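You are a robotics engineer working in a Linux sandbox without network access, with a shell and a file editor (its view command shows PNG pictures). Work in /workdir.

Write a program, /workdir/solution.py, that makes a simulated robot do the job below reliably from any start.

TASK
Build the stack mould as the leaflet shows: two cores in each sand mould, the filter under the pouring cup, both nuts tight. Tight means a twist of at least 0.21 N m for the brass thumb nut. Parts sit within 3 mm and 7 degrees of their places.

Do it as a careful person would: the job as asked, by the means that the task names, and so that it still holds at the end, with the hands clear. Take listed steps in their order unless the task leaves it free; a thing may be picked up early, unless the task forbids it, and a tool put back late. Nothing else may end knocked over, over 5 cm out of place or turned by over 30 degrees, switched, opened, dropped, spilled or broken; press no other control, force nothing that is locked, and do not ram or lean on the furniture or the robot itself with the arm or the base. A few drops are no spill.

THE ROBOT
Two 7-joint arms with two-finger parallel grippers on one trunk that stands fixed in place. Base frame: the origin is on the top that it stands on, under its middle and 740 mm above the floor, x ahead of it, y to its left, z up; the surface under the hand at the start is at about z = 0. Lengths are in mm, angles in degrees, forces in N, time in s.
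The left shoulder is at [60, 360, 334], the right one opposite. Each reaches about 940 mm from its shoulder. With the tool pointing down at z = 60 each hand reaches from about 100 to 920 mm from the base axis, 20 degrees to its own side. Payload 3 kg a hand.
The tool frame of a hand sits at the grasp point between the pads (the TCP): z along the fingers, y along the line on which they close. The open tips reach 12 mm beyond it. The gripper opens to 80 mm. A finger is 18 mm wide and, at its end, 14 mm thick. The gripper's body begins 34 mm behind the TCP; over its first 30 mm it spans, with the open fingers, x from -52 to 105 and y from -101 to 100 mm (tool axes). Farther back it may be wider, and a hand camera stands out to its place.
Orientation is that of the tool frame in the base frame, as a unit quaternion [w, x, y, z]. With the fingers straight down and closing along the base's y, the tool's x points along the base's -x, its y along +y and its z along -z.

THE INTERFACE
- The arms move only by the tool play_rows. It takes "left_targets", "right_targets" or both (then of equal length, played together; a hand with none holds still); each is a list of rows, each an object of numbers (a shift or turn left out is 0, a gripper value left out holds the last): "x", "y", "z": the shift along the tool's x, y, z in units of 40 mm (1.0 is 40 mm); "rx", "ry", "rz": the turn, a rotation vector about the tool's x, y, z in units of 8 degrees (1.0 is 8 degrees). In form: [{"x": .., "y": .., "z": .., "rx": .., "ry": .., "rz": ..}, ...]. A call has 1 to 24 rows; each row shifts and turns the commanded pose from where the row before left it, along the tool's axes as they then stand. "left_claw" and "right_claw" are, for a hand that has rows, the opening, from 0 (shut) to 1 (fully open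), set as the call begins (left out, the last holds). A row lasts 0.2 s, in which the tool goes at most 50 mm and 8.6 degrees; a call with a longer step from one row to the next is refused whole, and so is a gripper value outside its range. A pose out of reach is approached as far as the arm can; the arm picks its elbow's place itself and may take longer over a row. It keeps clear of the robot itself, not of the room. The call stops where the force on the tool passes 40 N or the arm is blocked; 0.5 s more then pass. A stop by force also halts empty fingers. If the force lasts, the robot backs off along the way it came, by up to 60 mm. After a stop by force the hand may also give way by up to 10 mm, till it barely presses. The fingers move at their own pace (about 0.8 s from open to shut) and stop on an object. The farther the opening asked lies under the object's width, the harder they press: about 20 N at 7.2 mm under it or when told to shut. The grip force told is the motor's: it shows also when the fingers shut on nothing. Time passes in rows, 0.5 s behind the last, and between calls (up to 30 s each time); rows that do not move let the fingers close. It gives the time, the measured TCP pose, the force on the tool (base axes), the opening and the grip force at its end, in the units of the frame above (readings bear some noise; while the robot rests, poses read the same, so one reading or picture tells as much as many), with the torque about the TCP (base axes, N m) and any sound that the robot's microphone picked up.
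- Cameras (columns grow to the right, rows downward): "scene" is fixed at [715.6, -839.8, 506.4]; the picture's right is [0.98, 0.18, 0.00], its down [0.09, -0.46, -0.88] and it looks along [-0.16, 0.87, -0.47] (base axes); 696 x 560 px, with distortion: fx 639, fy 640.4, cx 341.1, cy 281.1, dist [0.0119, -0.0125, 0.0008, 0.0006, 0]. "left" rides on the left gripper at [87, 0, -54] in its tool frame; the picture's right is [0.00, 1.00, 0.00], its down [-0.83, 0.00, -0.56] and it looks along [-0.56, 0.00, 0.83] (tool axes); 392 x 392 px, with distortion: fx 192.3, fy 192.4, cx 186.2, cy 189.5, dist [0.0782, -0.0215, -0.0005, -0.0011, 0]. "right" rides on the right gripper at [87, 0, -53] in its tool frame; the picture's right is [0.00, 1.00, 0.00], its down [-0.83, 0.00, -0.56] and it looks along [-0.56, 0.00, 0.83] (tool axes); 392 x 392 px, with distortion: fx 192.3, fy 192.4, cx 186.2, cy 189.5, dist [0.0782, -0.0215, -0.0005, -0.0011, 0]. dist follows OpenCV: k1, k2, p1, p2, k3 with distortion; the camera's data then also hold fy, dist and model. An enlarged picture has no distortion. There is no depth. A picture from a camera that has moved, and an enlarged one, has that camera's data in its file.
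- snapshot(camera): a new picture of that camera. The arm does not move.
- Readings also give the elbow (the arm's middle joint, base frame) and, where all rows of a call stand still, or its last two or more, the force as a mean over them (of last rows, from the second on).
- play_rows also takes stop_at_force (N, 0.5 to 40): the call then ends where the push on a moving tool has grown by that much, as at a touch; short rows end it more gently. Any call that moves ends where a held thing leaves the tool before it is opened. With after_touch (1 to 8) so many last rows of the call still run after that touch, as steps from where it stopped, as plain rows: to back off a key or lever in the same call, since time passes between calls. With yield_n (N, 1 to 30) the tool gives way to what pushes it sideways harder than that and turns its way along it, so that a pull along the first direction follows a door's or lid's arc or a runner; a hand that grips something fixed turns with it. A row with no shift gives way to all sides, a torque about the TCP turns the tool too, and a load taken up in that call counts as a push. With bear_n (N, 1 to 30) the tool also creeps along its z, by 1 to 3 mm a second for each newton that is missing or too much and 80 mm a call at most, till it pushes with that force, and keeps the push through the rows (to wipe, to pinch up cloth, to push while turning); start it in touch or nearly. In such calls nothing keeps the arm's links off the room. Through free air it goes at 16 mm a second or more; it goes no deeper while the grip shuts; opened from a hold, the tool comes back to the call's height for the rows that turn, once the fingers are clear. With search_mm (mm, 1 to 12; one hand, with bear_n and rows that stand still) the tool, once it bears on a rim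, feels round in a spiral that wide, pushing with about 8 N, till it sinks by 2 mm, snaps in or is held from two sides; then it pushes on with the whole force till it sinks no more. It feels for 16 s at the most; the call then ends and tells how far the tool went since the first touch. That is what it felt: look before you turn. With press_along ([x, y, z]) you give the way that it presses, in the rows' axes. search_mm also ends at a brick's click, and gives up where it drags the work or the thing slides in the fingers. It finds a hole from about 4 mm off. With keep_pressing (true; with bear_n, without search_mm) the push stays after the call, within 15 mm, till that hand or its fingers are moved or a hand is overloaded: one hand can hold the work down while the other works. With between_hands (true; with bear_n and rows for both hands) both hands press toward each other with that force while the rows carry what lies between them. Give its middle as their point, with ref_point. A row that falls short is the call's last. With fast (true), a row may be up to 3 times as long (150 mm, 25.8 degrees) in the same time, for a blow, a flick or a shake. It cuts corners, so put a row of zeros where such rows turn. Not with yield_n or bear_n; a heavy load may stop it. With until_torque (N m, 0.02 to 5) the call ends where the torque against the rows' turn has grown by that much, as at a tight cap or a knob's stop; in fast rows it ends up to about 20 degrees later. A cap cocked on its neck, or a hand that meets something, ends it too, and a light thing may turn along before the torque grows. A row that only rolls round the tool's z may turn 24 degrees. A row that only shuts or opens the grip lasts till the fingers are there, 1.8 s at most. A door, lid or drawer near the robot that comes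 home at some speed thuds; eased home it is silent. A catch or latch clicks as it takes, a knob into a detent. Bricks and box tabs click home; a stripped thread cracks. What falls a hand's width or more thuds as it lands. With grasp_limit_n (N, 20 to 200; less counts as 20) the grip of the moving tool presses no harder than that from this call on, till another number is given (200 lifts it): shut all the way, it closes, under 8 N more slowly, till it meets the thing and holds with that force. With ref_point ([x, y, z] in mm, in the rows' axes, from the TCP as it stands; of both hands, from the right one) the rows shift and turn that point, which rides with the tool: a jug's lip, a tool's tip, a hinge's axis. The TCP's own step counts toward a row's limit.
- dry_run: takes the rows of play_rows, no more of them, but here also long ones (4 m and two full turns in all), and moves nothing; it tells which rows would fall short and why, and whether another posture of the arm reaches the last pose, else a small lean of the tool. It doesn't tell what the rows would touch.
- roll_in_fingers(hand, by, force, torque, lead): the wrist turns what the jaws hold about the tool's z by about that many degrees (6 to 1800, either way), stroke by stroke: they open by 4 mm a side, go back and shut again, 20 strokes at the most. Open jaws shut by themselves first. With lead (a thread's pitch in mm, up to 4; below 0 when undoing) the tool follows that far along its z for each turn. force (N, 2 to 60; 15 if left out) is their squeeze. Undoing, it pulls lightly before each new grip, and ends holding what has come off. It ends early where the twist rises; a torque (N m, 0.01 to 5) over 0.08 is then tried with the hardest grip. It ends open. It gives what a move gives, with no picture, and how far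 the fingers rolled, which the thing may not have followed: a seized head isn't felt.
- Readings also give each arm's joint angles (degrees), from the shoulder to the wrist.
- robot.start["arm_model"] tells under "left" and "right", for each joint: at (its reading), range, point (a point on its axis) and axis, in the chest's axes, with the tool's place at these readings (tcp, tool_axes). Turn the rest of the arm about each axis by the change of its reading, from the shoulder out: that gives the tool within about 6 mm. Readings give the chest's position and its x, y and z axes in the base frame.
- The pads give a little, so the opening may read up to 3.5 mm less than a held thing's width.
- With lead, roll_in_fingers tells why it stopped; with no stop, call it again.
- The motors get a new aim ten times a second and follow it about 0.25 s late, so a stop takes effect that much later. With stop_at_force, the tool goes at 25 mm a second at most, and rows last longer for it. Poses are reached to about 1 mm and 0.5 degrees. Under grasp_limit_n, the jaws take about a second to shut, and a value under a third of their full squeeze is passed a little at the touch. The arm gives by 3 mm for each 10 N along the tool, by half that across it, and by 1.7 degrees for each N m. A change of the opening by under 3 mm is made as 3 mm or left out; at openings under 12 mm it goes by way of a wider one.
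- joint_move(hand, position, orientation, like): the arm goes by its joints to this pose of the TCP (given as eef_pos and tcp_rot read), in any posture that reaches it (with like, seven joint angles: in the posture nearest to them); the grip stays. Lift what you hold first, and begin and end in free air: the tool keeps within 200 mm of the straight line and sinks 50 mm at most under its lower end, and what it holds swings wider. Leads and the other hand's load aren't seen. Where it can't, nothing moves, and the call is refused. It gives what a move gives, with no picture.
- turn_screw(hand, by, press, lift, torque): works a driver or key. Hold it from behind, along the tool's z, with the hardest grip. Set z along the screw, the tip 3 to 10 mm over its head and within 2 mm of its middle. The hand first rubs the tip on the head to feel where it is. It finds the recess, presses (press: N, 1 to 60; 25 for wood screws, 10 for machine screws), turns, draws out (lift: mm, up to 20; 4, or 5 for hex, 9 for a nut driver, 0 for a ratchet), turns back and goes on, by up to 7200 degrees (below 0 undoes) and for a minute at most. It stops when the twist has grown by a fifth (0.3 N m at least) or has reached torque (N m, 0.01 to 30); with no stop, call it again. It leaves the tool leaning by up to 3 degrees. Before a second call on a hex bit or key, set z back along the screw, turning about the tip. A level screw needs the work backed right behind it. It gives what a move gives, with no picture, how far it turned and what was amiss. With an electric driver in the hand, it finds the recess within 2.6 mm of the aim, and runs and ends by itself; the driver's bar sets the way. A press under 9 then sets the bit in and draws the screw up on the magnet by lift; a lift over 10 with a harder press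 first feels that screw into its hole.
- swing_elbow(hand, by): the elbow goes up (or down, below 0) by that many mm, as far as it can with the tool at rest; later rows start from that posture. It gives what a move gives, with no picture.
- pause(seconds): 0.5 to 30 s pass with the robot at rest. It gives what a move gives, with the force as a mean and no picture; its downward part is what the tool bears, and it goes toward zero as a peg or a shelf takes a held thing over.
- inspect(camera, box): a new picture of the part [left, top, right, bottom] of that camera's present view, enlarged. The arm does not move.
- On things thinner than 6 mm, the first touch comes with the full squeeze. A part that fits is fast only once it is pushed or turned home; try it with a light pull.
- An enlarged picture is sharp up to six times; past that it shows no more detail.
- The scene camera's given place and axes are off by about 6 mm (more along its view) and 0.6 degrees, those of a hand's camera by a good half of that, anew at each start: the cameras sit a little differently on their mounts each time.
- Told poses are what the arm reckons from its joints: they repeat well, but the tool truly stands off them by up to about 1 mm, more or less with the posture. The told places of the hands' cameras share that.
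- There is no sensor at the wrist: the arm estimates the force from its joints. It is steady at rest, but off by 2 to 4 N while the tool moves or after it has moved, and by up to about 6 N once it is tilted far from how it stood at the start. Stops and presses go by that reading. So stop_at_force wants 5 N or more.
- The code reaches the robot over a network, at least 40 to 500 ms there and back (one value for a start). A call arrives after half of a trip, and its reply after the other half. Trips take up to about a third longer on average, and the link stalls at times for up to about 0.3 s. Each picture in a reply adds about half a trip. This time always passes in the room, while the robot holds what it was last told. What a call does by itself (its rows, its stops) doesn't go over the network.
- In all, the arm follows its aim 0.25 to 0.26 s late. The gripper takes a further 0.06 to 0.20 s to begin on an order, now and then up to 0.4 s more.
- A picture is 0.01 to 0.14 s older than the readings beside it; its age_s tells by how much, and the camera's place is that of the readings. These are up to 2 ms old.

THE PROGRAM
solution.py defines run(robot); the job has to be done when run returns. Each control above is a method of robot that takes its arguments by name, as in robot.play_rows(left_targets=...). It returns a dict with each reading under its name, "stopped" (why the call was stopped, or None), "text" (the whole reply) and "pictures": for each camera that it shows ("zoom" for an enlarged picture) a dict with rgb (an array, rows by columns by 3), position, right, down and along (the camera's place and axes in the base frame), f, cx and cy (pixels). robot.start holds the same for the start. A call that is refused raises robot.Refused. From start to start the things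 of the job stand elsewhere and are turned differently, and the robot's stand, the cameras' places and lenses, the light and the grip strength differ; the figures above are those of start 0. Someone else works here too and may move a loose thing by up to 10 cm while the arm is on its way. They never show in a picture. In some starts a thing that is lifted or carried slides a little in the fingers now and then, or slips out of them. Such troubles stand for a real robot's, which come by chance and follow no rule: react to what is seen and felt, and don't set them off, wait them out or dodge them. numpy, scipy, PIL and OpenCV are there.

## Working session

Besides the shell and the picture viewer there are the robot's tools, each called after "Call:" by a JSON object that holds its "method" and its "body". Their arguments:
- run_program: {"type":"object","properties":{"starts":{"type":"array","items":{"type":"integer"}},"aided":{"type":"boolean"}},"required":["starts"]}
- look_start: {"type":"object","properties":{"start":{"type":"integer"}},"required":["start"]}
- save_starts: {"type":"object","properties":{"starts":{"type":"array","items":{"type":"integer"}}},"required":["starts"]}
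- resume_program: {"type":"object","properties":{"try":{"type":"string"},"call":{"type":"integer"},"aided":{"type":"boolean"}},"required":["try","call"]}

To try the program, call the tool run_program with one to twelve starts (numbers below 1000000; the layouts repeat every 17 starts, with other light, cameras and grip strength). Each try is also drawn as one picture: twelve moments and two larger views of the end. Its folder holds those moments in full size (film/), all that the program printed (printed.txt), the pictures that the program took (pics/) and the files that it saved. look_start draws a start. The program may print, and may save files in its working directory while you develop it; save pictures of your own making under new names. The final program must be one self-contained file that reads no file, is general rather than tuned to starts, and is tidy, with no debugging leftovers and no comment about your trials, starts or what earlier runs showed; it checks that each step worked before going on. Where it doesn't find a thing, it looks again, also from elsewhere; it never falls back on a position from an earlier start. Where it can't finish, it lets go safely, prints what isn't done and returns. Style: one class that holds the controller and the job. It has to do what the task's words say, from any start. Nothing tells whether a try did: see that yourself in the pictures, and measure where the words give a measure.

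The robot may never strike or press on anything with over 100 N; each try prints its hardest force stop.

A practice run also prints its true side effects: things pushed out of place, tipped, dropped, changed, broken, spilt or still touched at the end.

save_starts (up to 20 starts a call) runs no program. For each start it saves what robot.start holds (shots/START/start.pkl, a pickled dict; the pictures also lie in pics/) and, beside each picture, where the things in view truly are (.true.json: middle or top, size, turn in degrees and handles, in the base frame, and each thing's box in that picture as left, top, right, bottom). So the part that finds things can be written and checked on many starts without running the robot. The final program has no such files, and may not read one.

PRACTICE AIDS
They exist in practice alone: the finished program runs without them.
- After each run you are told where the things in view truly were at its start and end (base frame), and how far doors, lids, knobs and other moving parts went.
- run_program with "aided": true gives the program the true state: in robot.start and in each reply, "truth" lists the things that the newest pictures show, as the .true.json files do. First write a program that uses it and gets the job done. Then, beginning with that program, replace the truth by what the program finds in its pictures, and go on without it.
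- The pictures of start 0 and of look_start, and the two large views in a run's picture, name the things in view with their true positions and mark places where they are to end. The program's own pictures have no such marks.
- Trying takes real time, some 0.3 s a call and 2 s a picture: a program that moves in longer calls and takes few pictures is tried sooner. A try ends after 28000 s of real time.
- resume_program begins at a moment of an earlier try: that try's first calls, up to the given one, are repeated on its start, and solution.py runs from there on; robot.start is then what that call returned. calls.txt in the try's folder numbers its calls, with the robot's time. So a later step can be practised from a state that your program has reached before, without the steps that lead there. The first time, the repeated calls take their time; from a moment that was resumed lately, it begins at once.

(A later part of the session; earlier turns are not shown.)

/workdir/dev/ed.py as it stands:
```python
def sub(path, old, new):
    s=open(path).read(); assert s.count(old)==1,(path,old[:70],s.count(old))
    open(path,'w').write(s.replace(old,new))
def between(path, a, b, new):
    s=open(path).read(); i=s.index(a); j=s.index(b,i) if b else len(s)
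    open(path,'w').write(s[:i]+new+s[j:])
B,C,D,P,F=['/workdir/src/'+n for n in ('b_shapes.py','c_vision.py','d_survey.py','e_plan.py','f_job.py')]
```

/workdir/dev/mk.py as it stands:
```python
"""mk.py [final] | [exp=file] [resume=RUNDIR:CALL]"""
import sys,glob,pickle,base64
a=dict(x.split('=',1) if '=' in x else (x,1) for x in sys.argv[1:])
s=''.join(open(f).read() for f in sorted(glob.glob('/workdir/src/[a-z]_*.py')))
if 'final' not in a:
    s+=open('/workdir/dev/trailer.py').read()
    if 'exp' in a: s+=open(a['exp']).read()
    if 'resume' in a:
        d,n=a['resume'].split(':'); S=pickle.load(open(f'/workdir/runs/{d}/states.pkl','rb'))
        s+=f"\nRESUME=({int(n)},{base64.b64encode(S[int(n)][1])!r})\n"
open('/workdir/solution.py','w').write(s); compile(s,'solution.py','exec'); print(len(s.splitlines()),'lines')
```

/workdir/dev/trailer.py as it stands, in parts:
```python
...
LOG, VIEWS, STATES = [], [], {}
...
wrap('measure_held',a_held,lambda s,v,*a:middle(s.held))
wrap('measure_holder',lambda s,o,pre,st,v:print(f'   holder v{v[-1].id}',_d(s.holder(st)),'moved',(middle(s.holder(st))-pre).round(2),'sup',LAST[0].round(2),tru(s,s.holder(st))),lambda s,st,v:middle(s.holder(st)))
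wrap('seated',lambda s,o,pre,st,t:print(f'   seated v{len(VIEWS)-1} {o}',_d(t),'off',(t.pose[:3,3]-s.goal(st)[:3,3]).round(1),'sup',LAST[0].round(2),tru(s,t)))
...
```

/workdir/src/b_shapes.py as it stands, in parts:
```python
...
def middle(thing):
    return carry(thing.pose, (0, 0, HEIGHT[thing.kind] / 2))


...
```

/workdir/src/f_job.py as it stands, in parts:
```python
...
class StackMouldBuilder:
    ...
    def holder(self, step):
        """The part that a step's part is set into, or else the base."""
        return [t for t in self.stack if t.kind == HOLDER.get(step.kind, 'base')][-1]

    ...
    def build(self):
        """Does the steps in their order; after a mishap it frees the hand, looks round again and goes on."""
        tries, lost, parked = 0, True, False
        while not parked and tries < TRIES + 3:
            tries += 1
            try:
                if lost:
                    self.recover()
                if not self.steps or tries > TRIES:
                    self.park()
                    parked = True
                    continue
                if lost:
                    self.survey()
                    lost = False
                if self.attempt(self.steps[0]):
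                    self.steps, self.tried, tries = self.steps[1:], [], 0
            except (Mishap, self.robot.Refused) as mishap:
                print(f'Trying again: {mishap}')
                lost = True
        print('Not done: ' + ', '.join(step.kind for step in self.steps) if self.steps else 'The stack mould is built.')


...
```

```bash
cd /workdir; grep -v "^     \(core\|mould\|cover\|plate\|base\|filter\|collar\)" runs/038_start111/printed.txt | sed -e 's/ q\[[^]]*\] sag[-0-9]*//' -e 's/^ *//' | cut -c1-175 | head -70
```

```text
STEP 21 nut 75 call 750 t 1233 real 1972
PLAN 2.1s nut [805.7 215.4  17.6] yaw -0.0 lean 180.0 s0.70 left final False w29 c27.8 [805.7 212.9  25.8] tw -34 tilt -24 roll 0 -> [601.5 300.   25.5] tw 51 tilt 51 roll 0
#752 t1239 l n14 [805.1 213.9  92.9] e[-0.6  1.   0.4] r0.4 F[ 2.  1. -1.] M[-0.1   0.23 -0.09] w42.0 g0.1  
confirm v0 True nut [806.  215.4  17.6] yaw -0.0 lean 180.0 s0.70 moved [ 0.3 -0.   0. ] sup [0.66] 
#754 t1242 l n10 [806.5 213.4  47.2] e[ 0.5  0.6 -0.4] r0.3 F[0. 2. 1.] M[-0.28  0.14  0.01] w42.0 g0.1  
confirm v1 True nut [806.  215.5  18. ] yaw -0.0 lean 180.0 s0.70 moved [-0.   0.2  0.3] sup [0.38 0.3 ] 
#756 t1243 l n2 [806.3 213.2  38.7] e[ 0.3  0.2 -0.5] r0.3 F[-0.  2.  1.] M[-0.31  0.1  -0.06] w42.0 g0.1  
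#757 t1245 l n5 [806.  212.9  26. ] e[ 0.  -0.1 -0.2] r0.3 F[1. 3. 0.] M[-0.32  0.16 -0.05] w42.0 g0.2  
#758 t1246 l n1 [806.1 213.   26.2] e[0.1 0.1 0.2] r0.0 F[1. 3. 0.] M[-0.34  0.15 -0.06] w29.5 g18.1  
#759 t1247 l n3 [805.8 212.8  42.5] e[-0.3 -0.2  0.3] r0.0 F[ 0.  1. -2.] M[-0.36 -0.06 -0.1 ] w29.5 g17.5  
#760 t1251 l n17 [601.6 301.1  55.2] e[ 0.1  1.1 -0.3] r0.4 F[-0. -1. -2.] M[-0.28  0.41 -0.28] w29.5 g18.6  
held v2 turn 0.2 shift [ 0.27  0.12 -0.82] sup [0.7] nut [593.4 301.3  56.2] yaw 89.6 lean 105.0 s0.00 
#762 t1253 l n6 [601.2 300.5  29.4] e[-0.3  0.5 -0.3] r0.1 F[-2. -1. -1.] M[-0.12  0.35 -0.34] w29.5 g18.2  
#763 t1255 l n5 [601.3 300.7  25.9] e[-0.2  0.7  2.7] r0.1 F[-3. -0.  1.] M[-0.2   0.25 -0.33] w29.5 g18.4 stopped in row 5 (left hand): TOUCH 
#764 t1256 l n1 [601.3 300.6  25.9] e[ 0.  -0.1  0. ] r0.0 F[-3. -1.  1.] M[-0.19  0.26 -0.33] w42.5 g0.1  
#765 t1257 l n4 [602.  300.5  61.3] e[ 0.7 -0.1  0.4] r0.3 F[-3. -1. -1.] M[-0.17  0.33 -0.25] w42.5 g0.1  
STEP 21 nut 75 call 765 t 1257 real 2012
PLAN 8.6s nut [593.1 300.8  26.9] yaw 90.0 lean 104.9 s0.00 left final False w29 c8.5 [587.2 301.8  32.8] tw 48 tilt -29 roll -12 -> [560.6 259.1  27.6] tw 26 tilt 48 roll 0
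#767 t1269 l n13 [587.6 302.5 144.3] e[0.4 0.7 0.4] r0.4 F[1. 2. 1.] M[-0.25 -0.02 -0.22] w42.5 g0.1  
#768 t1271 l n3 [587.4 302.1 116.8] e[0.2 0.3 0.4] r0.3 F[0. 1. 1.] M[-0.06  0.05 -0.23] w42.5 g0.1  
confirm v3 False nut [593.1 300.8  26.9] yaw 90.0 lean 104.9 s0.00 moved [0. 0. 0.] sup [0.16] 
#773 t1273 l n7 [598.2 358.7 102.1] e[-0.4 -0.1 -0.6] r0.2 F[ 0.  1. -1.] M[-0.05  0.14 -0.1 ] w80.0 g0.1  
#774 t1274 l n2 [598.  358.5 100. ] e[-0.6 -0.3  0.8] r0.2 F[ 1.  2. -0.] M[-0.11  0.2  -0.09] w80.0 g0.0  
#776 t1278 l n13 [623.  271.5  98.6] e[ 0.3 -0.2 -0.6] r0.4 F[-0.  2. -2.] M[-0.42  0.1   0.01] w80.0 g0.0  
#778 t1283 l n23 [665.8 293.7  98.8] e[ 0.7 -0.  -0.4] r0.1 F[-0.  1. -1.] M[-0.23  0.3  -0.09] w80.0 g0.0  
study v6 True nut [593.1 300.8  26.9] yaw 90.0 lean 104.9 s0.00 -> nut [618.1 302.   18. ] yaw -5.7 lean 0.5 s0.77 
STEP 21 nut 75 call 779 t 1283 real 2052
PLAN 0.2s nut [618.1 302.   18. ] yaw -5.7 lean 0.5 s0.77 left final True w29 c1.6 [618.1 302.   25.7] tw -15 tilt -0 roll 0 -> [393.3 153.6 188.8] tw 11 tilt 0 roll 0
#781 t1289 l n12 [392.9 153.6 273.5] e[-0.4 -0.  -0.5] r0.1 F[2. 2. 0.] M[-0.15  0.32 -0.13] w42.0 g0.1  
holder v7 base [463.3 124.2  97.1] yaw 156.7 lean 0.0 s0.38 moved [ 1.21  0.24 -0.66] sup [0.4] | true [463.0, 124.0, 97.0] 157.0 0
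#783 t1291 l n4 [392.8 153.5 223.5] e[-0.1 -0.1  0. ] r0.2 F[-0.  1.  2.] M[-0.24  0.1  -0.04] w42.0 g0.1  
holder v8 base [463.  124.8  98.5] yaw 156.7 lean 0.0 s0.38 moved [-0.34  0.65  1.36] sup [0.45 0.37] | true [463.0, 124.0, 97.0] 157.0 0
#785 t1294 l n11 [618.1 302.5 105.8] e[0.  0.5 0.3] r0.2 F[-1.  0.  0.] M[-0.24  0.   -0.03] w42.0 g0.0  
#786 t1296 l n3 [618.3 302.3  91. ] e[0.2 0.3 0.3] r0.2 F[1. 0. 2.] M[-0.18  0.21 -0.2 ] w42.0 g0.1  
confirm v9 True nut [618.5 301.9  17.9] yaw -5.7 lean 0.0 s0.77 moved [ 0.4 -0.2 -0.1] sup [0.27] 
#788 t1298 l n10 [618.3 302.2  46. ] e[-0.2  0.3  0.4] r0.1 F[ 0.  0. -1.] M[-0.19  0.15 -0.02] w42.0 g0.0  
confirm v10 True nut [618.5 301.7  17.9] yaw -5.7 lean 0.0 s0.77 moved [-0.  -0.1  0. ] sup [0.19 0.23] 
#790 t1300 l n2 [618.8 302.1  37.8] e[0.3 0.4 0.2] r0.1 F[-0. -0.  1.] M[-0.08  0.07 -0.07] w42.0 g0.1  
#791 t1301 l n5 [618.8 301.6  26.6] e[ 0.3 -0.1  1. ] r0.4 F[-1. -0. -0.] M[-0.08  0.05 -0.13] w42.0 g0.0  
#792 t1303 l n1 [618.4 301.8  26.2] e[-0.4  0.2 -0.4] r0.0 F[-1.  0. -1.] M[-0.03  0.04 -0.14] w29.5 g18.6  
#793 t1304 l n3 [618.3 301.9  42.4] e[-0.1  0.1  0.2] r0.2 F[-1. -0. -4.] M[ 0.01  0.19 -0.2 ] w29.5 g18.5  
#794 t1307 l n12 [393.2 154.9 233.5] e[-0.8  0.2  0.4] r0.3 F[ 0.  2. -1.] M[-0.27  0.18 -0.07] w29.5 g18.2  
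held v11 turn 0.4 shift [-0.28  0.18 -0.42] sup [0.8] nut [393.6 154.6 225.7] yaw -5.4 lean 0.6 s0.00 
holder v11 base [463.4 123.7  97.2] yaw 156.7 lean 0.0 s0.38 moved [ 0.43 -1.13 -1.31] sup [0.17] | true [463.0, 124.0, 97.0] 157.0 0
#796 t1309 l n5 [394.6 154.1 217. ] e[ 0.4  0.4 -0.3] r0.3 F[-0.  1. -0.] M[-0.13  0.14 -0.08] w29.5 g18.6  
#797 t1310 l n1 [394.  153.9 213.6] e[-0.2  0.2  0.8] r0.3 F[-0.  2. -1.] M[-0.23  0.17 -0.14] w29.5 g18.1  
#798 t1312 l n7 [393.9 154.  202.3] e[-0.3  0.3 -0. ] r0.4 F[ 0. -1. -1.] M[-0.03  0.29 -0.07] w29.5 g17.8  
ledge 21 r0 True h14.0
#799 t1313 l n10 [394.2 153.7 196.5] e[-0.  -0.   8.2] r0.4 F[-0. -1.  1.] M[ 0.01  0.19 -0.1 ] w29.5 g18.6 stopped in row 6 (left hand): TOUCH 
insert True
WOULD SCREW nut [394.2 153.1 188.5] yaw -69.4 lean 0.1 s0.00
The stack mould is built.
END t 1314.7 real 2112 left 0 surveys 3
```

```bash
cd /workdir; grep -l BUG runs/03[5-8]_*/printed.txt; python - <<'E'
exec(open('dev/ed.py').read())
sub('/workdir/dev/trailer.py',"""'moved',(middle(s.holder(st))-pre).round(2),'sup',LAST[0].round(2),""","""'moved',(middle(s.holder(st))-pre).round(2),'sup',np.round([l[4].max() for l in LOG[-9:]],2)[[0,np.argmax([l[4].max() for l in LOG[-9:]])]],""")
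sub(F,"except (Mishap, self.robot.Refused) as mishap:","except (Mishap, self.robot.Refused, ValueError) as mishap:")
E
rm -rf dev/src_039; cp -r src dev/src_039; python dev/mk.py
```

```text
1751 lines
```

Call:
{"method": "run_program", "body": {"starts": [119,120,121,122,124,126,127,128,130,131,132,133], "aided": true}}

```text
start 119: the program ran to its end; ended at 1466 s after 787 calls; force stops 0; side effects: none; picture: runs/039_start119/film.png
truly, at the start (base frame, mm): mould stack base middle [474.0, 46.0, 97.0], turned -101.0 degrees; sand mould middle [465.0, -328.0, 24.0], turned -180.0 degrees; white core middle [541.0, -387.0, 12.0], turned -53.0 degrees; white core middle [402.0, -389.0, 12.0], turned 56.0 degrees; sand mould middle [465.0, -240.0, 24.0], turned -180.0 degrees; white core middle [638.0, -383.0, 12.0], turned -55.0 degrees; white core middle [612.0, -288.0, 22.0], turned -148.0 degrees; sand mould middle [465.0, -152.0, 24.0], turned -180.0 degrees; white core middle [595.0, -210.0, 22.0], turned 90.0 degrees; white core middle [677.0, -260.0, 22.0], turned -73.0 degrees; sand mould middle [465.0, 232.0, 24.0], turned -180.0 degrees; white core middle [703.0, -166.0, 8.0], turned 92.0 degrees; white core middle [617.0, -146.0, 22.0], turned 127.0 degrees; brown cover mould middle [465.0, 320.0, 22.0], turned -180.0 degrees; foam filter middle [602.0, 178.0, 16.0], turned 100.0 degrees; blue clamp plate middle [465.0, 408.0, 24.0], turned -180.0 degrees
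truly, at the end (base frame, mm): mould stack base middle [473.0, 46.0, 97.0], turned -101.0 degrees; sand mould middle [474.0, 46.0, 115.0], turned -101.0 degrees; sand mould middle [473.0, 47.0, 59.0], turned -101.0 degrees; sand mould middle [474.0, 46.0, 87.0], turned -101.0 degrees; white core middle [466.0, 10.0, 43.0], turned 91.0 degrees; white core middle [480.0, 83.0, 71.0], turned -67.0 degrees; sand mould middle [474.0, 46.0, 31.0], turned 79.0 degrees; white core middle [481.0, 83.0, 127.0], turned 139.0 degrees; white core middle [481.0, 83.0, 43.0], turned -82.0 degrees; brown cover mould middle [474.0, 46.0, 141.0], turned 79.0 degrees; foam filter middle [474.0, 46.0, 156.0], turned 18.0 degrees; blue clamp plate middle [474.0, 47.0, 157.0], turned 79.0 degrees; spacer collar middle [488.0, 120.0, 167.0], turned 169.0 degrees; spacer collar middle [459.0, -27.0, 167.0], turned -32.0 degrees; pouring cup middle [474.0, 47.0, 179.0], turned -130.0 degrees; brass thumb nut middle [487.0, 120.0, 180.0], turned -91.0 degrees
                                                                                                                                                                                                                                                                                                                                                                                                                                                                                                                                                                                                                                                                                                                                                                                                                                                                                                                                                                                                                                                                                                                                                                                                                                                                                                                                                                                                 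                                                                                                                                                                                                                                                                                                                                                                                                                                                                                                                                                                                                                                                                                                                                                                                                                                                                                                                                                                                                                                                                                                                                                           END t 1466.0 real 3287 left 0 surveys 3

start 120: the program ran to its end; ended at 1641 s after 766 calls; force stops 0; side effects: none; picture: runs/039_start120/film.png
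truly, at the start (base frame, mm): mould stack base middle [414.0, 74.0, 97.0], turned 126.0 degrees; sand mould middle [124.0, -153.0, 24.0], turned 168.0 degrees; white core middle [210.0, -278.0, 8.0], turned 134.0 degrees; white core middle [322.0, -272.0, 22.0], turned -170.0 degrees; sand mould middle [265.0, -110.0, 24.0], turned 135.0 degrees; white core middle [284.0, -219.0, 22.0], turned 110.0 degrees; white core middle [267.0, -318.0, 12.0], turned -63.0 degrees; sand mould middle [309.0, -14.0, 24.0], turned -50.0 degrees; white core middle [428.0, -163.0, 22.0], turned -92.0 degrees; white core middle [449.0, -221.0, 22.0], turned -26.0 degrees; sand mould middle [599.0, 224.0, 24.0], turned 135.0 degrees; white core middle [497.0, -210.0, 8.0], turned -134.0 degrees; white core middle [392.0, -299.0, 12.0], turned 110.0 degrees; brown cover mould middle [661.0, 286.0, 22.0], turned 135.0 degrees; foam filter middle [585.0, 53.0, 9.0], turned 63.0 degrees; blue clamp plate middle [723.0, 348.0, 24.0], turned 135.0 degrees
truly, at the end (base frame, mm): mould stack base middle [414.0, 74.0, 97.0], turned 126.0 degrees; sand mould middle [414.0, 74.0, 115.0], turned -54.0 degrees; sand mould middle [414.0, 74.0, 59.0], turned 126.0 degrees; sand mould middle [413.0, 74.0, 31.0], turned -54.0 degrees; sand mould middle [415.0, 74.0, 87.0], turned 126.0 degrees; brown cover mould middle [414.0, 73.0, 141.0], turned 126.0 degrees; foam filter middle [414.0, 73.0, 156.0], turned 56.0 degrees; blue clamp plate middle [414.0, 75.0, 157.0], turned 126.0 degrees; spacer collar middle [458.0, 13.0, 167.0], turned 43.0 degrees; spacer collar middle [370.0, 135.0, 167.0], turned 16.0 degrees; pouring cup middle [414.0, 74.0, 179.0], turned 39.0 degrees; brass thumb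 nut middle [458.0, 13.0, 180.0], turned 25.0 degrees; brass thumb nut middle [371.0, 135.0, 180.0], turned -115.0 degrees; stack mould leaflet middle [313.0, 357.0, 133.0], turned 50.0 degrees
                                                                                                                                                                                                                                                                                                                                                                                                                                                                                                                                                                                                                                                                                                                                                                                                                                                                                                                                                                                                                                                                                                                                                                                                                                                                                                                                                                                                                                                                                                                                                                                                                                                                                                                                                                                                                                                                                                                                                                                                                                                                                                                                                                                                                                                                                              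                                                                                                                                                                                                                                                              END t 1640.7 real 3553 left 0 surveys 2

start 121: the program ran to its end; ended at 1681 s after 767 calls; force stops 0; side effects: none; picture: runs/039_start121/film.png
truly, at the start (base frame, mm): mould stack base middle [447.0, 91.0, 97.0], turned 108.0 degrees; sand mould middle [429.0, -333.0, 23.0], turned 49.0 degrees; white core middle [593.0, -305.0, 22.0], turned 163.0 degrees; white core middle [610.0, -203.0, 22.0], turned 147.0 degrees; sand mould middle [465.0, -190.0, 24.0], turned -180.0 degrees; white core middle [577.0, -347.0, 12.0], turned -15.0 degrees; white core middle [647.0, -220.0, 22.0], turned 90.0 degrees; sand mould middle [465.0, -102.0, 24.0], turned -180.0 degrees; white core middle [698.0, -243.0, 8.0], turned 89.0 degrees; white core middle [580.0, -117.0, 22.0], turned -12.0 degrees; sand mould middle [465.0, 282.0, 24.0], turned -180.0 degrees; white core middle [692.0, -58.0, 8.0], turned -93.0 degrees; white core middle [701.0, -114.0, 8.0], turned -88.0 degrees; brown cover mould middle [465.0, 370.0, 22.0], turned -180.0 degrees; foam filter middle [605.0, 149.0, 9.0], turned -164.0 degrees; blue clamp plate middle [465.0, 458.0, 24.0], turned -180.0 degrees
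truly, at the end (base frame, mm): mould stack base middle [447.0, 91.0, 97.0], turned 108.0 degrees; sand mould middle [448.0, 91.0, 115.0], turned 108.0 degrees; sand mould middle [446.0, 91.0, 87.0], turned -72.0 degrees; sand mould middle [447.0, 91.0, 59.0], turned -72.0 degrees; sand mould middle [446.0, 90.0, 31.0], turned -72.0 degrees; brown cover mould middle [447.0, 92.0, 141.0], turned 108.0 degrees; foam filter middle [447.0, 92.0, 156.0], turned -165.0 degrees; blue clamp plate middle [446.0, 92.0, 157.0], turned 108.0 degrees; spacer collar middle [423.0, 163.0, 167.0], turned 54.0 degrees; spacer collar middle [470.0, 21.0, 167.0], turned -54.0 degrees; pouring cup middle [446.0, 92.0, 179.0], turned 92.0 degrees; brass thumb nut middle [423.0, 163.0, 180.0], turned 21.0 degrees; brass thumb nut middle [470.0, 20.0, 180.0], turned -84.0 degrees; mould clamp board middle [520.0, 370.0, 10.0], turned 90.0 degrees; folded orange t-shirt middle [235.0, 674.0, 29.0], turned 91.0 degrees; orange work t-shirt middle [566.0, 701.0, 50.0], its own corners (two of the hem, then the upper outer ends) [[467.0, 745.0, 6.0], [499.0, 726.0, 5.0], [469.0, 662.0, 34.0], [470.0, 676.0, 8.0]], the middle of its top edge [625.0, 680.0, 82.0], 13% lying open
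                                                                                                                                                                                                                                                                                                                                                                                                                                                                                                                                                                                                                                                                                                                                                                                                                                                                                                                                                                                                                                                                                                                                                                                                                                                                                                                                                                                                                                                                                                                                                                                                                                                                                                                                                                                                                                                                                                                                                                                                                                                                                                                                                                                                                                                                                                                                                                                                                                                                                                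                                                            END t 1680.8 real 3651 left 0 surveys 2

start 122: the program ran to its end; ended at 1361 s after 634 calls; force stops 0; side effects: none; picture: runs/039_start122/film.png
truly, at the start (base frame, mm): mould stack base middle [451.0, 49.0, 97.0], turned 162.0 degrees; sand mould middle [440.0, -352.0, 24.0], turned 166.0 degrees; white core middle [627.0, -320.0, 22.0], turned 146.0 degrees; white core middle [626.0, -242.0, 22.0], turned 174.0 degrees; sand mould middle [465.0, -240.0, 24.0], turned -180.0 degrees; white core middle [636.0, -282.0, 22.0], turned -67.0 degrees; white core middle [587.0, -405.0, 12.0], turned -54.0 degrees; sand mould middle [422.0, -151.0, 24.0], turned -166.0 degrees; white core middle [595.0, -210.0, 22.0], turned 90.0 degrees; white core middle [671.0, -269.0, 22.0], turned -115.0 degrees; sand mould middle [455.0, 221.0, 24.0], turned -177.0 degrees; white core middle [650.0, -93.0, 12.0], turned -6.0 degrees; white core middle [641.0, -132.0, 22.0], turned 38.0 degrees; brown cover mould middle [450.0, 309.0, 22.0], turned -177.0 degrees; foam filter middle [585.0, 215.0, 19.0], turned 93.0 degrees; blue clamp plate middle [446.0, 396.0, 24.0], turned -177.0 degrees
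truly, at the end (base frame, mm): mould stack base middle [451.0, 49.0, 97.0], turned 162.0 degrees; sand mould middle [452.0, 49.0, 115.0], turned 162.0 degrees; sand mould middle [452.0, 49.0, 87.0], turned 163.0 degrees; sand mould middle [452.0, 49.0, 59.0], turned 162.0 degrees; sand mould middle [452.0, 49.0, 31.0], turned 162.0 degrees; white core middle [417.0, 60.0, 43.0], turned -25.0 degrees; brown cover mould middle [451.0, 49.0, 141.0], turned 162.0 degrees; foam filter middle [451.0, 48.0, 156.0], turned 105.0 degrees; blue clamp plate middle [451.0, 49.0, 157.0], turned 163.0 degrees; spacer collar middle [523.0, 26.0, 167.0], turned 93.0 degrees; spacer collar middle [379.0, 72.0, 167.0], turned 174.0 degrees; pouring cup middle [451.0, 49.0, 179.0], turned 36.0 degrees; brass thumb nut middle [523.0, 26.0, 180.0], turned 89.0 degrees; brass thumb nut middle [380.0, 72.0, 180.0], turned -168.0 degrees; folded orange t-shirt middle [235.0, 624.0, 29.0], turned 91.0 degrees; mould clamp board middle [505.0, 311.0, 10.0], turned 93.0 degrees
                                                                                                                                                                                                                                                                                                                                                                                                                                                                                                                                                                                                                                                                                                                                                                                                                                                                                                                                                                                                                                                                                                                                                                                                                                                                                                                                                                               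                                                                                                                                                                                                                                                                                                                                                                                                                                                                                                                                                                                                                                                                                                                                                                                                                                                                                                                                                                                                                                                                                                                                                                             END t 1361.0 real 3384 left 0 surveys 1

start 124: the program ran to its end; ended at 1508 s after 694 calls; force stops 0; side effects: none; picture: runs/039_start124/film.png
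truly, at the start (base frame, mm): mould stack base middle [486.0, 46.0, 97.0], turned 142.0 degrees; sand mould middle [207.0, -161.0, 24.0], turned 135.0 degrees; white core middle [330.0, -254.0, 22.0], turned -35.0 degrees; white core middle [393.0, -223.0, 22.0], turned -41.0 degrees; sand mould middle [269.0, -99.0, 24.0], turned 135.0 degrees; white core middle [204.0, -281.0, 12.0], turned -81.0 degrees; white core middle [265.0, -322.0, 12.0], turned 71.0 degrees; sand mould middle [331.0, -36.0, 24.0], turned 135.0 degrees; white core middle [361.0, -307.0, 22.0], turned -120.0 degrees; white core middle [456.0, -205.0, 22.0], turned 74.0 degrees; sand mould middle [584.0, 232.0, 24.0], turned 134.0 degrees; white core middle [470.0, -114.0, 22.0], turned 164.0 degrees; white core middle [410.0, -308.0, 8.0], turned -142.0 degrees; brown cover mould middle [648.0, 293.0, 22.0], turned 134.0 degrees; foam filter middle [597.0, 127.0, 9.0], turned -172.0 degrees; blue clamp plate middle [711.0, 354.0, 24.0], turned 134.0 degrees
truly, at the end (base frame, mm): mould stack base middle [486.0, 46.0, 97.0], turned 142.0 degrees; sand mould middle [485.0, 47.0, 115.0], turned 142.0 degrees; sand mould middle [486.0, 46.0, 87.0], turned 142.0 degrees; sand mould middle [486.0, 46.0, 31.0], turned 142.0 degrees; sand mould middle [485.0, 46.0, 59.0], turned 142.0 degrees; white core middle [515.0, 24.0, 43.0], turned 170.0 degrees; brown cover mould middle [486.0, 47.0, 141.0], turned 142.0 degrees; foam filter middle [486.0, 47.0, 156.0], turned -114.0 degrees; blue clamp plate middle [485.0, 47.0, 157.0], turned 142.0 degrees; spacer collar middle [426.0, 92.0, 167.0], turned -65.0 degrees; spacer collar middle [546.0, 0.0, 167.0], turned 3.0 degrees; pouring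 cup middle [485.0, 47.0, 179.0], turned -128.0 degrees; brass thumb nut middle [545.0, 1.0, 180.0], turned 43.0 degrees; brass thumb nut middle [426.0, 92.0, 180.0], turned 80.0 degrees; stack mould leaflet middle [204.0, 217.0, 133.0], turned 54.0 degrees
                                                                                                                                                                                                                                                                                                                                                                                                                                                                                                                                                                                                                                                                                                                                                                                                                                                                                                                                                                                                                                                                                                                                                                                                                                                                                                                                                                                                                                                                                                                                                                                                                                                                                                                                                                                                                                                                                                                                                                                                                                                                                                                                                                                                                              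                                                                                                                                                                                                                                                                                                                              END t 1507.8 real 3249 left 0 surveys 1

start 126: the program ran to its end; ended at 5372 s after 2895 calls; force stops 0; side effects: none; picture: runs/039_start126/film.png
truly, at the start (base frame, mm): mould stack base middle [453.0, 66.0, 97.0], turned -12.0 degrees; sand mould middle [465.0, -278.0, 24.0], turned -180.0 degrees; white core middle [604.0, -223.0, 22.0], turned 91.0 degrees; white core middle [589.0, -268.0, 22.0], turned 29.0 degrees; sand mould middle [465.0, -190.0, 24.0], turned -180.0 degrees; white core middle [613.0, -321.0, 22.0], turned -120.0 degrees; white core middle [574.0, -337.0, 12.0], turned 48.0 degrees; sand mould middle [465.0, -102.0, 24.0], turned -180.0 degrees; white core middle [609.0, -169.0, 22.0], turned -155.0 degrees; white core middle [644.0, -110.0, 22.0], turned 94.0 degrees; sand mould middle [465.0, 282.0, 24.0], turned 180.0 degrees; white core middle [653.0, -71.0, 22.0], turned 113.0 degrees; white core middle [689.0, -115.0, 12.0], turned -147.0 degrees; brown cover mould middle [465.0, 370.0, 22.0], turned 180.0 degrees; foam filter middle [595.0, 270.0, 19.0], turned 90.0 degrees; blue clamp plate middle [465.0, 458.0, 24.0], turned 180.0 degrees
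truly, at the end (base frame, mm): mould stack base middle [453.0, 66.0, 97.0], turned -12.0 degrees; sand mould middle [465.0, -278.0, 24.0], turned 180.0 degrees; white core middle [604.0, -223.0, 22.0], turned 91.0 degrees; sand mould middle [453.0, 66.0, 87.0], turned 168.0 degrees; white core middle [613.0, -321.0, 22.0], turned -121.0 degrees; sand mould middle [453.0, 66.0, 31.0], turned 168.0 degrees; white core middle [416.0, 74.0, 99.0], turned 172.0 degrees; sand mould middle [452.0, 67.0, 59.0], turned 168.0 degrees; white core middle [416.0, 75.0, 71.0], turned 160.0 degrees; white core middle [689.0, -115.0, 12.0], turned -147.0 degrees; brown cover mould middle [465.0, 370.0, 22.0], turned -180.0 degrees; foam filter middle [595.0, 270.0, 19.0], turned 90.0 degrees; blue clamp plate middle [465.0, 458.0, 24.0], turned -180.0 degrees; spacer collar middle [592.0, 415.0, 16.0], turned 90.0 degrees; spacer collar middle [585.0, 491.0, 16.0], turned 49.0 degrees; pouring cup middle [625.0, 340.0, 36.0], turned 90.0 degrees
                                                                                                                                                                                                                                                                                                                                                                                                                                                                                                                                                                                                                                                                                                                                                                                                                                                                                                                                                                                                                                                                                                                                                                                                                                                                                                                                                                                                     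                                                                                                                                                                                                                                                                                                                                                                                                                                                                                                                                                                                                                                                                                                                                                                                                                                                                                                                                                                                                                                                                                                                                                     END t 5371.5 real 7776 left 13 surveys 40

start 127: the program ran to its end; ended at 1305 s after 638 calls; force stops 0; side effects: none; picture: runs/039_start127/film.png
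truly, at the start (base frame, mm): mould stack base middle [430.0, 53.0, 97.0], turned 174.0 degrees; sand mould middle [472.0, -354.0, 22.0], turned -58.0 degrees; white core middle [637.0, -345.0, 12.0], turned -131.0 degrees; white core middle [598.0, -298.0, 22.0], turned -180.0 degrees; sand mould middle [465.0, -190.0, 24.0], turned 180.0 degrees; white core middle [618.0, -265.0, 22.0], turned 147.0 degrees; white core middle [633.0, -194.0, 22.0], turned 120.0 degrees; sand mould middle [483.0, -104.0, 24.0], turned 5.0 degrees; white core middle [638.0, -127.0, 22.0], turned -23.0 degrees; white core middle [647.0, -160.0, 22.0], turned 90.0 degrees; sand mould middle [491.0, 276.0, 24.0], turned -174.0 degrees; white core middle [714.0, -280.0, 8.0], turned -90.0 degrees; white core middle [623.0, -78.0, 22.0], turned 178.0 degrees; brown cover mould middle [465.0, 370.0, 22.0], turned 180.0 degrees; foam filter middle [580.0, 185.0, 9.0], turned 74.0 degrees; blue clamp plate middle [465.0, 458.0, 24.0], turned 180.0 degrees
truly, at the end (base frame, mm): mould stack base middle [430.0, 53.0, 97.0], turned 174.0 degrees; sand mould middle [430.0, 52.0, 115.0], turned -6.0 degrees; sand mould middle [429.0, 53.0, 87.0], turned 174.0 degrees; sand mould middle [430.0, 52.0, 31.0], turned -6.0 degrees; sand mould middle [429.0, 53.0, 59.0], turned 174.0 degrees; brown cover mould middle [429.0, 52.0, 141.0], turned 174.0 degrees; foam filter middle [430.0, 52.0, 156.0], turned 74.0 degrees; blue clamp plate middle [429.0, 53.0, 157.0], turned 174.0 degrees; spacer collar middle [504.0, 44.0, 167.0], turned 98.0 degrees; spacer collar middle [355.0, 61.0, 167.0], turned -39.0 degrees; pouring cup middle [429.0, 52.0, 179.0], turned -81.0 degrees; brass thumb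 nut middle [504.0, 45.0, 180.0], turned -56.0 degrees; brass thumb nut middle [355.0, 60.0, 180.0], turned 24.0 degrees; mould clamp board middle [520.0, 370.0, 10.0], turned 90.0 degrees; folded orange t-shirt middle [235.0, 674.0, 29.0], turned 91.0 degrees; orange work t-shirt middle [566.0, 701.0, 50.0], its own corners (two of the hem, then the upper outer ends) [[467.0, 744.0, 6.0], [500.0, 726.0, 5.0], [470.0, 661.0, 34.0], [470.0, 676.0, 8.0]], the middle of its top edge [625.0, 680.0, 82.0], 13% lying open
                                                                                                                                                                                                                                                                                                                                                                                                                                                                                                                                                                                                                                                                                                                                                                                                                                                                                                                                                                                                                                                                                                                                                                                                                                                                                                                                                                                                                                                                                                                                                                                                                                                                                                                                                                                                                                                                                                                                                      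                                                                                                                                                                                                                                                                                                                                                                                                                                                                                                                                                                                                      END t 1304.9 real 3019 left 0 surveys 1

start 128: the program ran to its end; ended at 1804 s after 1017 calls; force stops 0; side effects: none; picture: runs/039_start128/film.png
truly, at the start (base frame, mm): mould stack base middle [463.0, 124.0, 97.0], turned 157.0 degrees; sand mould middle [203.0, -172.0, 24.0], turned 135.0 degrees; white core middle [252.0, -328.0, 12.0], turned -10.0 degrees; white core middle [269.0, -275.0, 22.0], turned 139.0 degrees; sand mould middle [265.0, -110.0, 24.0], turned 135.0 degrees; white core middle [174.0, -254.0, 8.0], turned -44.0 degrees; white core middle [364.0, -209.0, 22.0], turned 144.0 degrees; sand mould middle [327.0, -47.0, 24.0], turned 135.0 degrees; white core middle [309.0, -330.0, 22.0], turned 102.0 degrees; white core middle [439.0, -228.0, 22.0], turned 79.0 degrees; sand mould middle [599.0, 224.0, 24.0], turned 135.0 degrees; white core middle [397.0, -313.0, 8.0], turned 57.0 degrees; white core middle [486.0, -162.0, 22.0], turned 101.0 degrees; brown cover mould middle [661.0, 286.0, 22.0], turned 135.0 degrees; foam filter middle [682.0, 124.0, 19.0], turned 45.0 degrees; blue clamp plate middle [723.0, 348.0, 24.0], turned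 135.0 degrees
truly, at the end (base frame, mm): mould stack base middle [463.0, 124.0, 97.0], turned 157.0 degrees; sand mould middle [463.0, 123.0, 115.0], turned 157.0 degrees; sand mould middle [463.0, 124.0, 87.0], turned 156.0 degrees; white core middle [428.0, 138.0, 127.0], turned 78.0 degrees; sand mould middle [463.0, 123.0, 59.0], turned 156.0 degrees; sand mould middle [462.0, 124.0, 31.0], turned 157.0 degrees; white core middle [496.0, 109.0, 127.0], turned -61.0 degrees; brown cover mould middle [521.0, 177.0, 24.0], turned 147.0 degrees; foam filter middle [683.0, 124.0, 19.0], turned 45.0 degrees; blue clamp plate middle [724.0, 349.0, 24.0], turned 135.0 degrees; spacer collar middle [783.0, 228.0, 16.0], turned 45.0 degrees; spacer collar middle [791.0, 365.0, 6.0], turned -52.0 degrees; pouring cup middle [753.0, 152.0, 36.0], turned 45.0 degrees; brass thumb nut middle [823.0, 189.0, 18.0], turned 45.0 degrees; brass thumb nut middle [891.0, 216.0, 18.0], turned 133.0 degrees; stack mould leaflet middle [180.0, 229.0, 133.0], turned 43.0 degrees
                                                                                                                                                                                                                                                                                                                                                                                                                                                                                                                                                                                                                                                                                                                                                                                                                                                                                                                                                                                                                                                                                                                                                                                                                                                                                                                                                                   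                                                                                                                                                                                                                                                                                                                                                                                                                                                                                                                                                                                                                                                                                                                                                                                                                                                                                                                                                                                                                                                                                                                                                                                        END t 1803.6 real 3062 left 9 surveys 13

start 130: the program ran to its end; ended at 1388 s after 687 calls; force stops 0; side effects: none; picture: runs/039_start130/film.png
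truly, at the start (base frame, mm): mould stack base middle [499.0, 204.0, 97.0], turned 176.0 degrees; sand mould middle [436.0, -279.0, 24.0], turned 82.0 degrees; white core middle [507.0, -201.0, 22.0], turned -77.0 degrees; white core middle [648.0, -221.0, 22.0], turned 14.0 degrees; sand mould middle [465.0, -140.0, 24.0], turned 180.0 degrees; white core middle [638.0, -273.0, 22.0], turned 156.0 degrees; white core middle [562.0, -236.0, 22.0], turned -78.0 degrees; sand mould middle [465.0, -52.0, 24.0], turned 180.0 degrees; white core middle [634.0, -73.0, 22.0], turned 108.0 degrees; white core middle [649.0, -123.0, 22.0], turned -55.0 degrees; sand mould middle [465.0, 332.0, 24.0], turned 180.0 degrees; white core middle [628.0, 22.0, 8.0], turned -178.0 degrees; white core middle [690.0, -222.0, 12.0], turned -80.0 degrees; brown cover mould middle [465.0, 420.0, 22.0], turned 180.0 degrees; foam filter middle [595.0, 320.0, 19.0], turned 90.0 degrees; blue clamp plate middle [465.0, 508.0, 24.0], turned 180.0 degrees
truly, at the end (base frame, mm): mould stack base middle [499.0, 204.0, 97.0], turned 176.0 degrees; sand mould middle [500.0, 205.0, 115.0], turned 176.0 degrees; sand mould middle [500.0, 204.0, 87.0], turned -4.0 degrees; sand mould middle [499.0, 205.0, 59.0], turned 176.0 degrees; sand mould middle [500.0, 205.0, 31.0], turned 176.0 degrees; white core middle [462.0, 208.0, 127.0], turned 167.0 degrees; brown cover mould middle [499.0, 204.0, 141.0], turned 176.0 degrees; foam filter middle [500.0, 204.0, 156.0], turned 80.0 degrees; blue clamp plate middle [500.0, 205.0, 157.0], turned 176.0 degrees; spacer collar middle [574.0, 200.0, 167.0], turned 18.0 degrees; spacer collar middle [424.0, 209.0, 167.0], turned -148.0 degrees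; pouring cup middle [500.0, 205.0, 179.0], turned -162.0 degrees; brass thumb nut middle [574.0, 199.0, 180.0], turned 90.0 degrees; brass thumb nut middle [424.0, 210.0, 180.0], turned 160.0 degrees; mould clamp board middle [521.0, 403.0, 10.0], turned 90.0 degrees; folded orange t-shirt middle [235.0, 724.0, 29.0], turned 91.0 degrees
                                                                                                                                                                                                                                                                                                                                                                                                                                                                                                                                                                                                                                                                                                                                                                                                                                                                                                                                                                                                                                                                                                                                                                                                                                                                                                                                                                                                                                                                                                                                                                                                                                                                                                                                                                                                                                                                                                                                                                                                                                                                                                                                           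                                                                                                                                                                                                                                                                                                                                                                                                                 END t 1388.3 real 3144 left 0 surveys 1

start 131: the program ran to its end; ended at 1394 s after 700 calls; force stops 0; side effects: none; picture: runs/039_start131/film.png
truly, at the start (base frame, mm): mould stack base middle [405.0, 122.0, 97.0], turned -2.0 degrees; sand mould middle [465.0, -278.0, 24.0], turned -180.0 degrees; white core middle [635.0, -340.0, 12.0], turned -24.0 degrees; white core middle [602.0, -334.0, 12.0], turned 66.0 degrees; sand mould middle [465.0, -190.0, 24.0], turned -180.0 degrees; white core middle [643.0, -283.0, 22.0], turned 174.0 degrees; white core middle [525.0, -337.0, 12.0], turned 75.0 degrees; sand mould middle [465.0, -102.0, 24.0], turned -180.0 degrees; white core middle [595.0, -160.0, 22.0], turned 90.0 degrees; white core middle [673.0, -341.0, 12.0], turned -91.0 degrees; sand mould middle [465.0, 282.0, 24.0], turned 180.0 degrees; white core middle [635.0, -72.0, 22.0], turned 154.0 degrees; white core middle [688.0, -249.0, 12.0], turned -149.0 degrees; brown cover mould middle [465.0, 370.0, 22.0], turned 180.0 degrees; foam filter middle [590.0, 141.0, 9.0], turned -103.0 degrees; blue clamp plate middle [465.0, 458.0, 24.0], turned 180.0 degrees
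truly, at the end (base frame, mm): mould stack base middle [405.0, 122.0, 97.0], turned -2.0 degrees; sand mould middle [405.0, 122.0, 115.0], turned 178.0 degrees; sand mould middle [406.0, 122.0, 87.0], turned 177.0 degrees; sand mould middle [405.0, 122.0, 59.0], turned 178.0 degrees; sand mould middle [405.0, 122.0, 31.0], turned 178.0 degrees; white core middle [367.0, 123.0, 43.0], turned -179.0 degrees; brown cover mould middle [406.0, 122.0, 141.0], turned 177.0 degrees; foam filter middle [405.0, 122.0, 156.0], turned -117.0 degrees; blue clamp plate middle [405.0, 123.0, 157.0], turned 178.0 degrees; spacer collar middle [331.0, 126.0, 167.0], turned -152.0 degrees; spacer collar middle [480.0, 120.0, 167.0], turned 156.0 degrees; pouring cup middle [405.0, 122.0, 179.0], turned 53.0 degrees; brass thumb nut middle [330.0, 125.0, 180.0], turned 88.0 degrees; brass thumb nut middle [480.0, 119.0, 180.0], turned 171.0 degrees; mould clamp board middle [520.0, 370.0, 10.0], turned 90.0 degrees; folded orange t-shirt middle [235.0, 674.0, 29.0], turned 91.0 degrees
                                                                                                                                                                                                                                                                                                                                                                                                                                                                                                                                                                                                                                                                                                                                                                                                                                                                                                                                                                                                                                                                                                                                                                                                                                                                                                                                                               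                                                                                                                                                                                                                                                                                                                                                                                                                                                                                                                                                                                                                                                                                                                                                                                                                                                                                                                                                                                                                                                                                                                                                                                             END t 1394.2 real 3060 left 0 surveys 3

start 132: the program ran to its end; ended at 1786 s after 734 calls; force stops 0; side effects: none; picture: runs/039_start132/film.png
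truly, at the start (base frame, mm): mould stack base middle [528.0, 126.0, 97.0], turned -31.0 degrees; sand mould middle [257.0, -174.0, 23.0], turned 75.0 degrees; sand mould middle [336.0, -39.0, 24.0], turned 135.0 degrees; white core middle [239.0, -62.0, 22.0], turned -146.0 degrees; sand mould middle [398.0, 23.0, 24.0], turned 135.0 degrees; white core middle [472.0, -113.0, 22.0], turned -175.0 degrees; white core middle [486.0, -146.0, 22.0], turned 45.0 degrees; sand mould middle [673.0, 284.0, 24.0], turned 132.0 degrees; white core middle [567.0, -134.0, 8.0], turned -135.0 degrees; white core middle [547.0, -47.0, 12.0], turned -106.0 degrees; brown cover mould middle [738.0, 342.0, 22.0], turned 132.0 degrees; foam filter middle [751.0, 179.0, 19.0], turned 42.0 degrees; blue clamp plate middle [804.0, 401.0, 24.0], turned 132.0 degrees; spacer collar middle [857.0, 278.0, 16.0], turned 42.0 degrees; spacer collar middle [901.0, 318.0, 16.0], turned 42.0 degrees; pouring cup middle [848.0, 175.0, 36.0], turned -90.0 degrees
truly, at the end (base frame, mm): mould stack base middle [528.0, 126.0, 97.0], turned -31.0 degrees; sand mould middle [528.0, 126.0, 115.0], turned 149.0 degrees; sand mould middle [528.0, 126.0, 87.0], turned 149.0 degrees; sand mould middle [528.0, 126.0, 31.0], turned 149.0 degrees; sand mould middle [528.0, 127.0, 59.0], turned 149.0 degrees; brown cover mould middle [528.0, 127.0, 141.0], turned 149.0 degrees; foam filter middle [528.0, 127.0, 156.0], turned 42.0 degrees; blue clamp plate middle [527.0, 127.0, 157.0], turned 149.0 degrees; spacer collar middle [593.0, 88.0, 167.0], turned 43.0 degrees; spacer collar middle [463.0, 165.0, 167.0], turned -8.0 degrees; pouring cup middle [528.0, 127.0, 179.0], turned -92.0 degrees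; brass thumb nut middle [592.0, 88.0, 180.0], turned -42.0 degrees; brass thumb nut middle [464.0, 165.0, 180.0], turned -140.0 degrees; stack mould leaflet middle [295.0, 320.0, 133.0], turned 51.0 degrees
                                                                                                                                                                                                                                                                                                                                                                                                                                                                                                                                                                                                                                                                                                                                                                                                                                                                                                                                                                                                                                                                                                                                                                                                                                                                                                                                                                                                                                                                                                                                                                                                                                                                                                                                                                                                                                                                                                                                                                                                                                                                                                                                                                                                                                                                                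                                                                                                                                                                                                                                                                            END t 1785.8 real 3682 left 0 surveys 2

start 133: the program ran to its end; ended at 2268 s after 1221 calls; force stops 0; side effects: none; picture: runs/039_start133/film.png
truly, at the start (base frame, mm): mould stack base middle [506.0, 23.0, 97.0], turned -71.0 degrees; sand mould middle [203.0, -172.0, 24.0], turned 135.0 degrees; white core middle [205.0, -253.0, 12.0], turned -145.0 degrees; white core middle [329.0, -210.0, 22.0], turned 86.0 degrees; sand mould middle [265.0, -110.0, 24.0], turned 135.0 degrees; white core middle [149.0, -216.0, 8.0], turned -45.0 degrees; white core middle [281.0, -257.0, 22.0], turned 82.0 degrees; sand mould middle [327.0, -47.0, 24.0], turned 135.0 degrees; white core middle [459.0, -196.0, 22.0], turned -44.0 degrees; white core middle [415.0, -217.0, 22.0], turned 45.0 degrees; sand mould middle [590.0, 231.0, 24.0], turned 135.0 degrees; white core middle [442.0, -250.0, 12.0], turned -155.0 degrees; white core middle [359.0, -334.0, 12.0], turned -21.0 degrees; brown cover mould middle [652.0, 294.0, 22.0], turned 135.0 degrees; foam filter middle [659.0, 99.0, 19.0], turned 153.0 degrees; blue clamp plate middle [713.0, 356.0, 24.0], turned 135.0 degrees
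truly, at the end (base frame, mm): mould stack base middle [506.0, 23.0, 97.0], turned -71.0 degrees; sand mould middle [506.0, 22.0, 115.0], turned 109.0 degrees; white core middle [518.0, -13.0, 127.0], turned -96.0 degrees; sand mould middle [506.0, 23.0, 87.0], turned 109.0 degrees; white core middle [121.0, -274.0, 8.0], turned -30.0 degrees; sand mould middle [507.0, 23.0, 31.0], turned 109.0 degrees; sand mould middle [506.0, 23.0, 59.0], turned 109.0 degrees; brown cover mould middle [652.0, 294.0, 22.0], turned 135.0 degrees; foam filter middle [659.0, 99.0, 19.0], turned 153.0 degrees; blue clamp plate middle [713.0, 356.0, 24.0], turned 135.0 degrees; spacer collar middle [822.0, 209.0, 16.0], turned 68.0 degrees; spacer collar middle [816.0, 279.0, 16.0], turned 45.0 degrees; pouring cup middle [783.0, 131.0, 36.0], turned 130.0 degrees; brass thumb nut middle [715.0, 176.0, 18.0], turned 80.0 degrees; brass thumb nut middle [862.0, 256.0, 18.0], turned 99.0 degrees; stack mould leaflet middle [338.0, 378.0, 133.0], turned 40.0 degrees
                                                                                                                                                                                                                                                                                                                                                                                                                                                                                                                                                                                                                                                                                                                                                                                                                                                                                                                                                                                                                                                                                                                                                                                                                                                                                                                                                                                       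                                                                                                                                                                                                                                                                                                                                                                                                                                                                                                                                                                                                                                                                                                                                                                                                                                                                                                                                                                                                                                                                                                                                                                   END t 2267.6 real 3628 left 10 surveys 14
```

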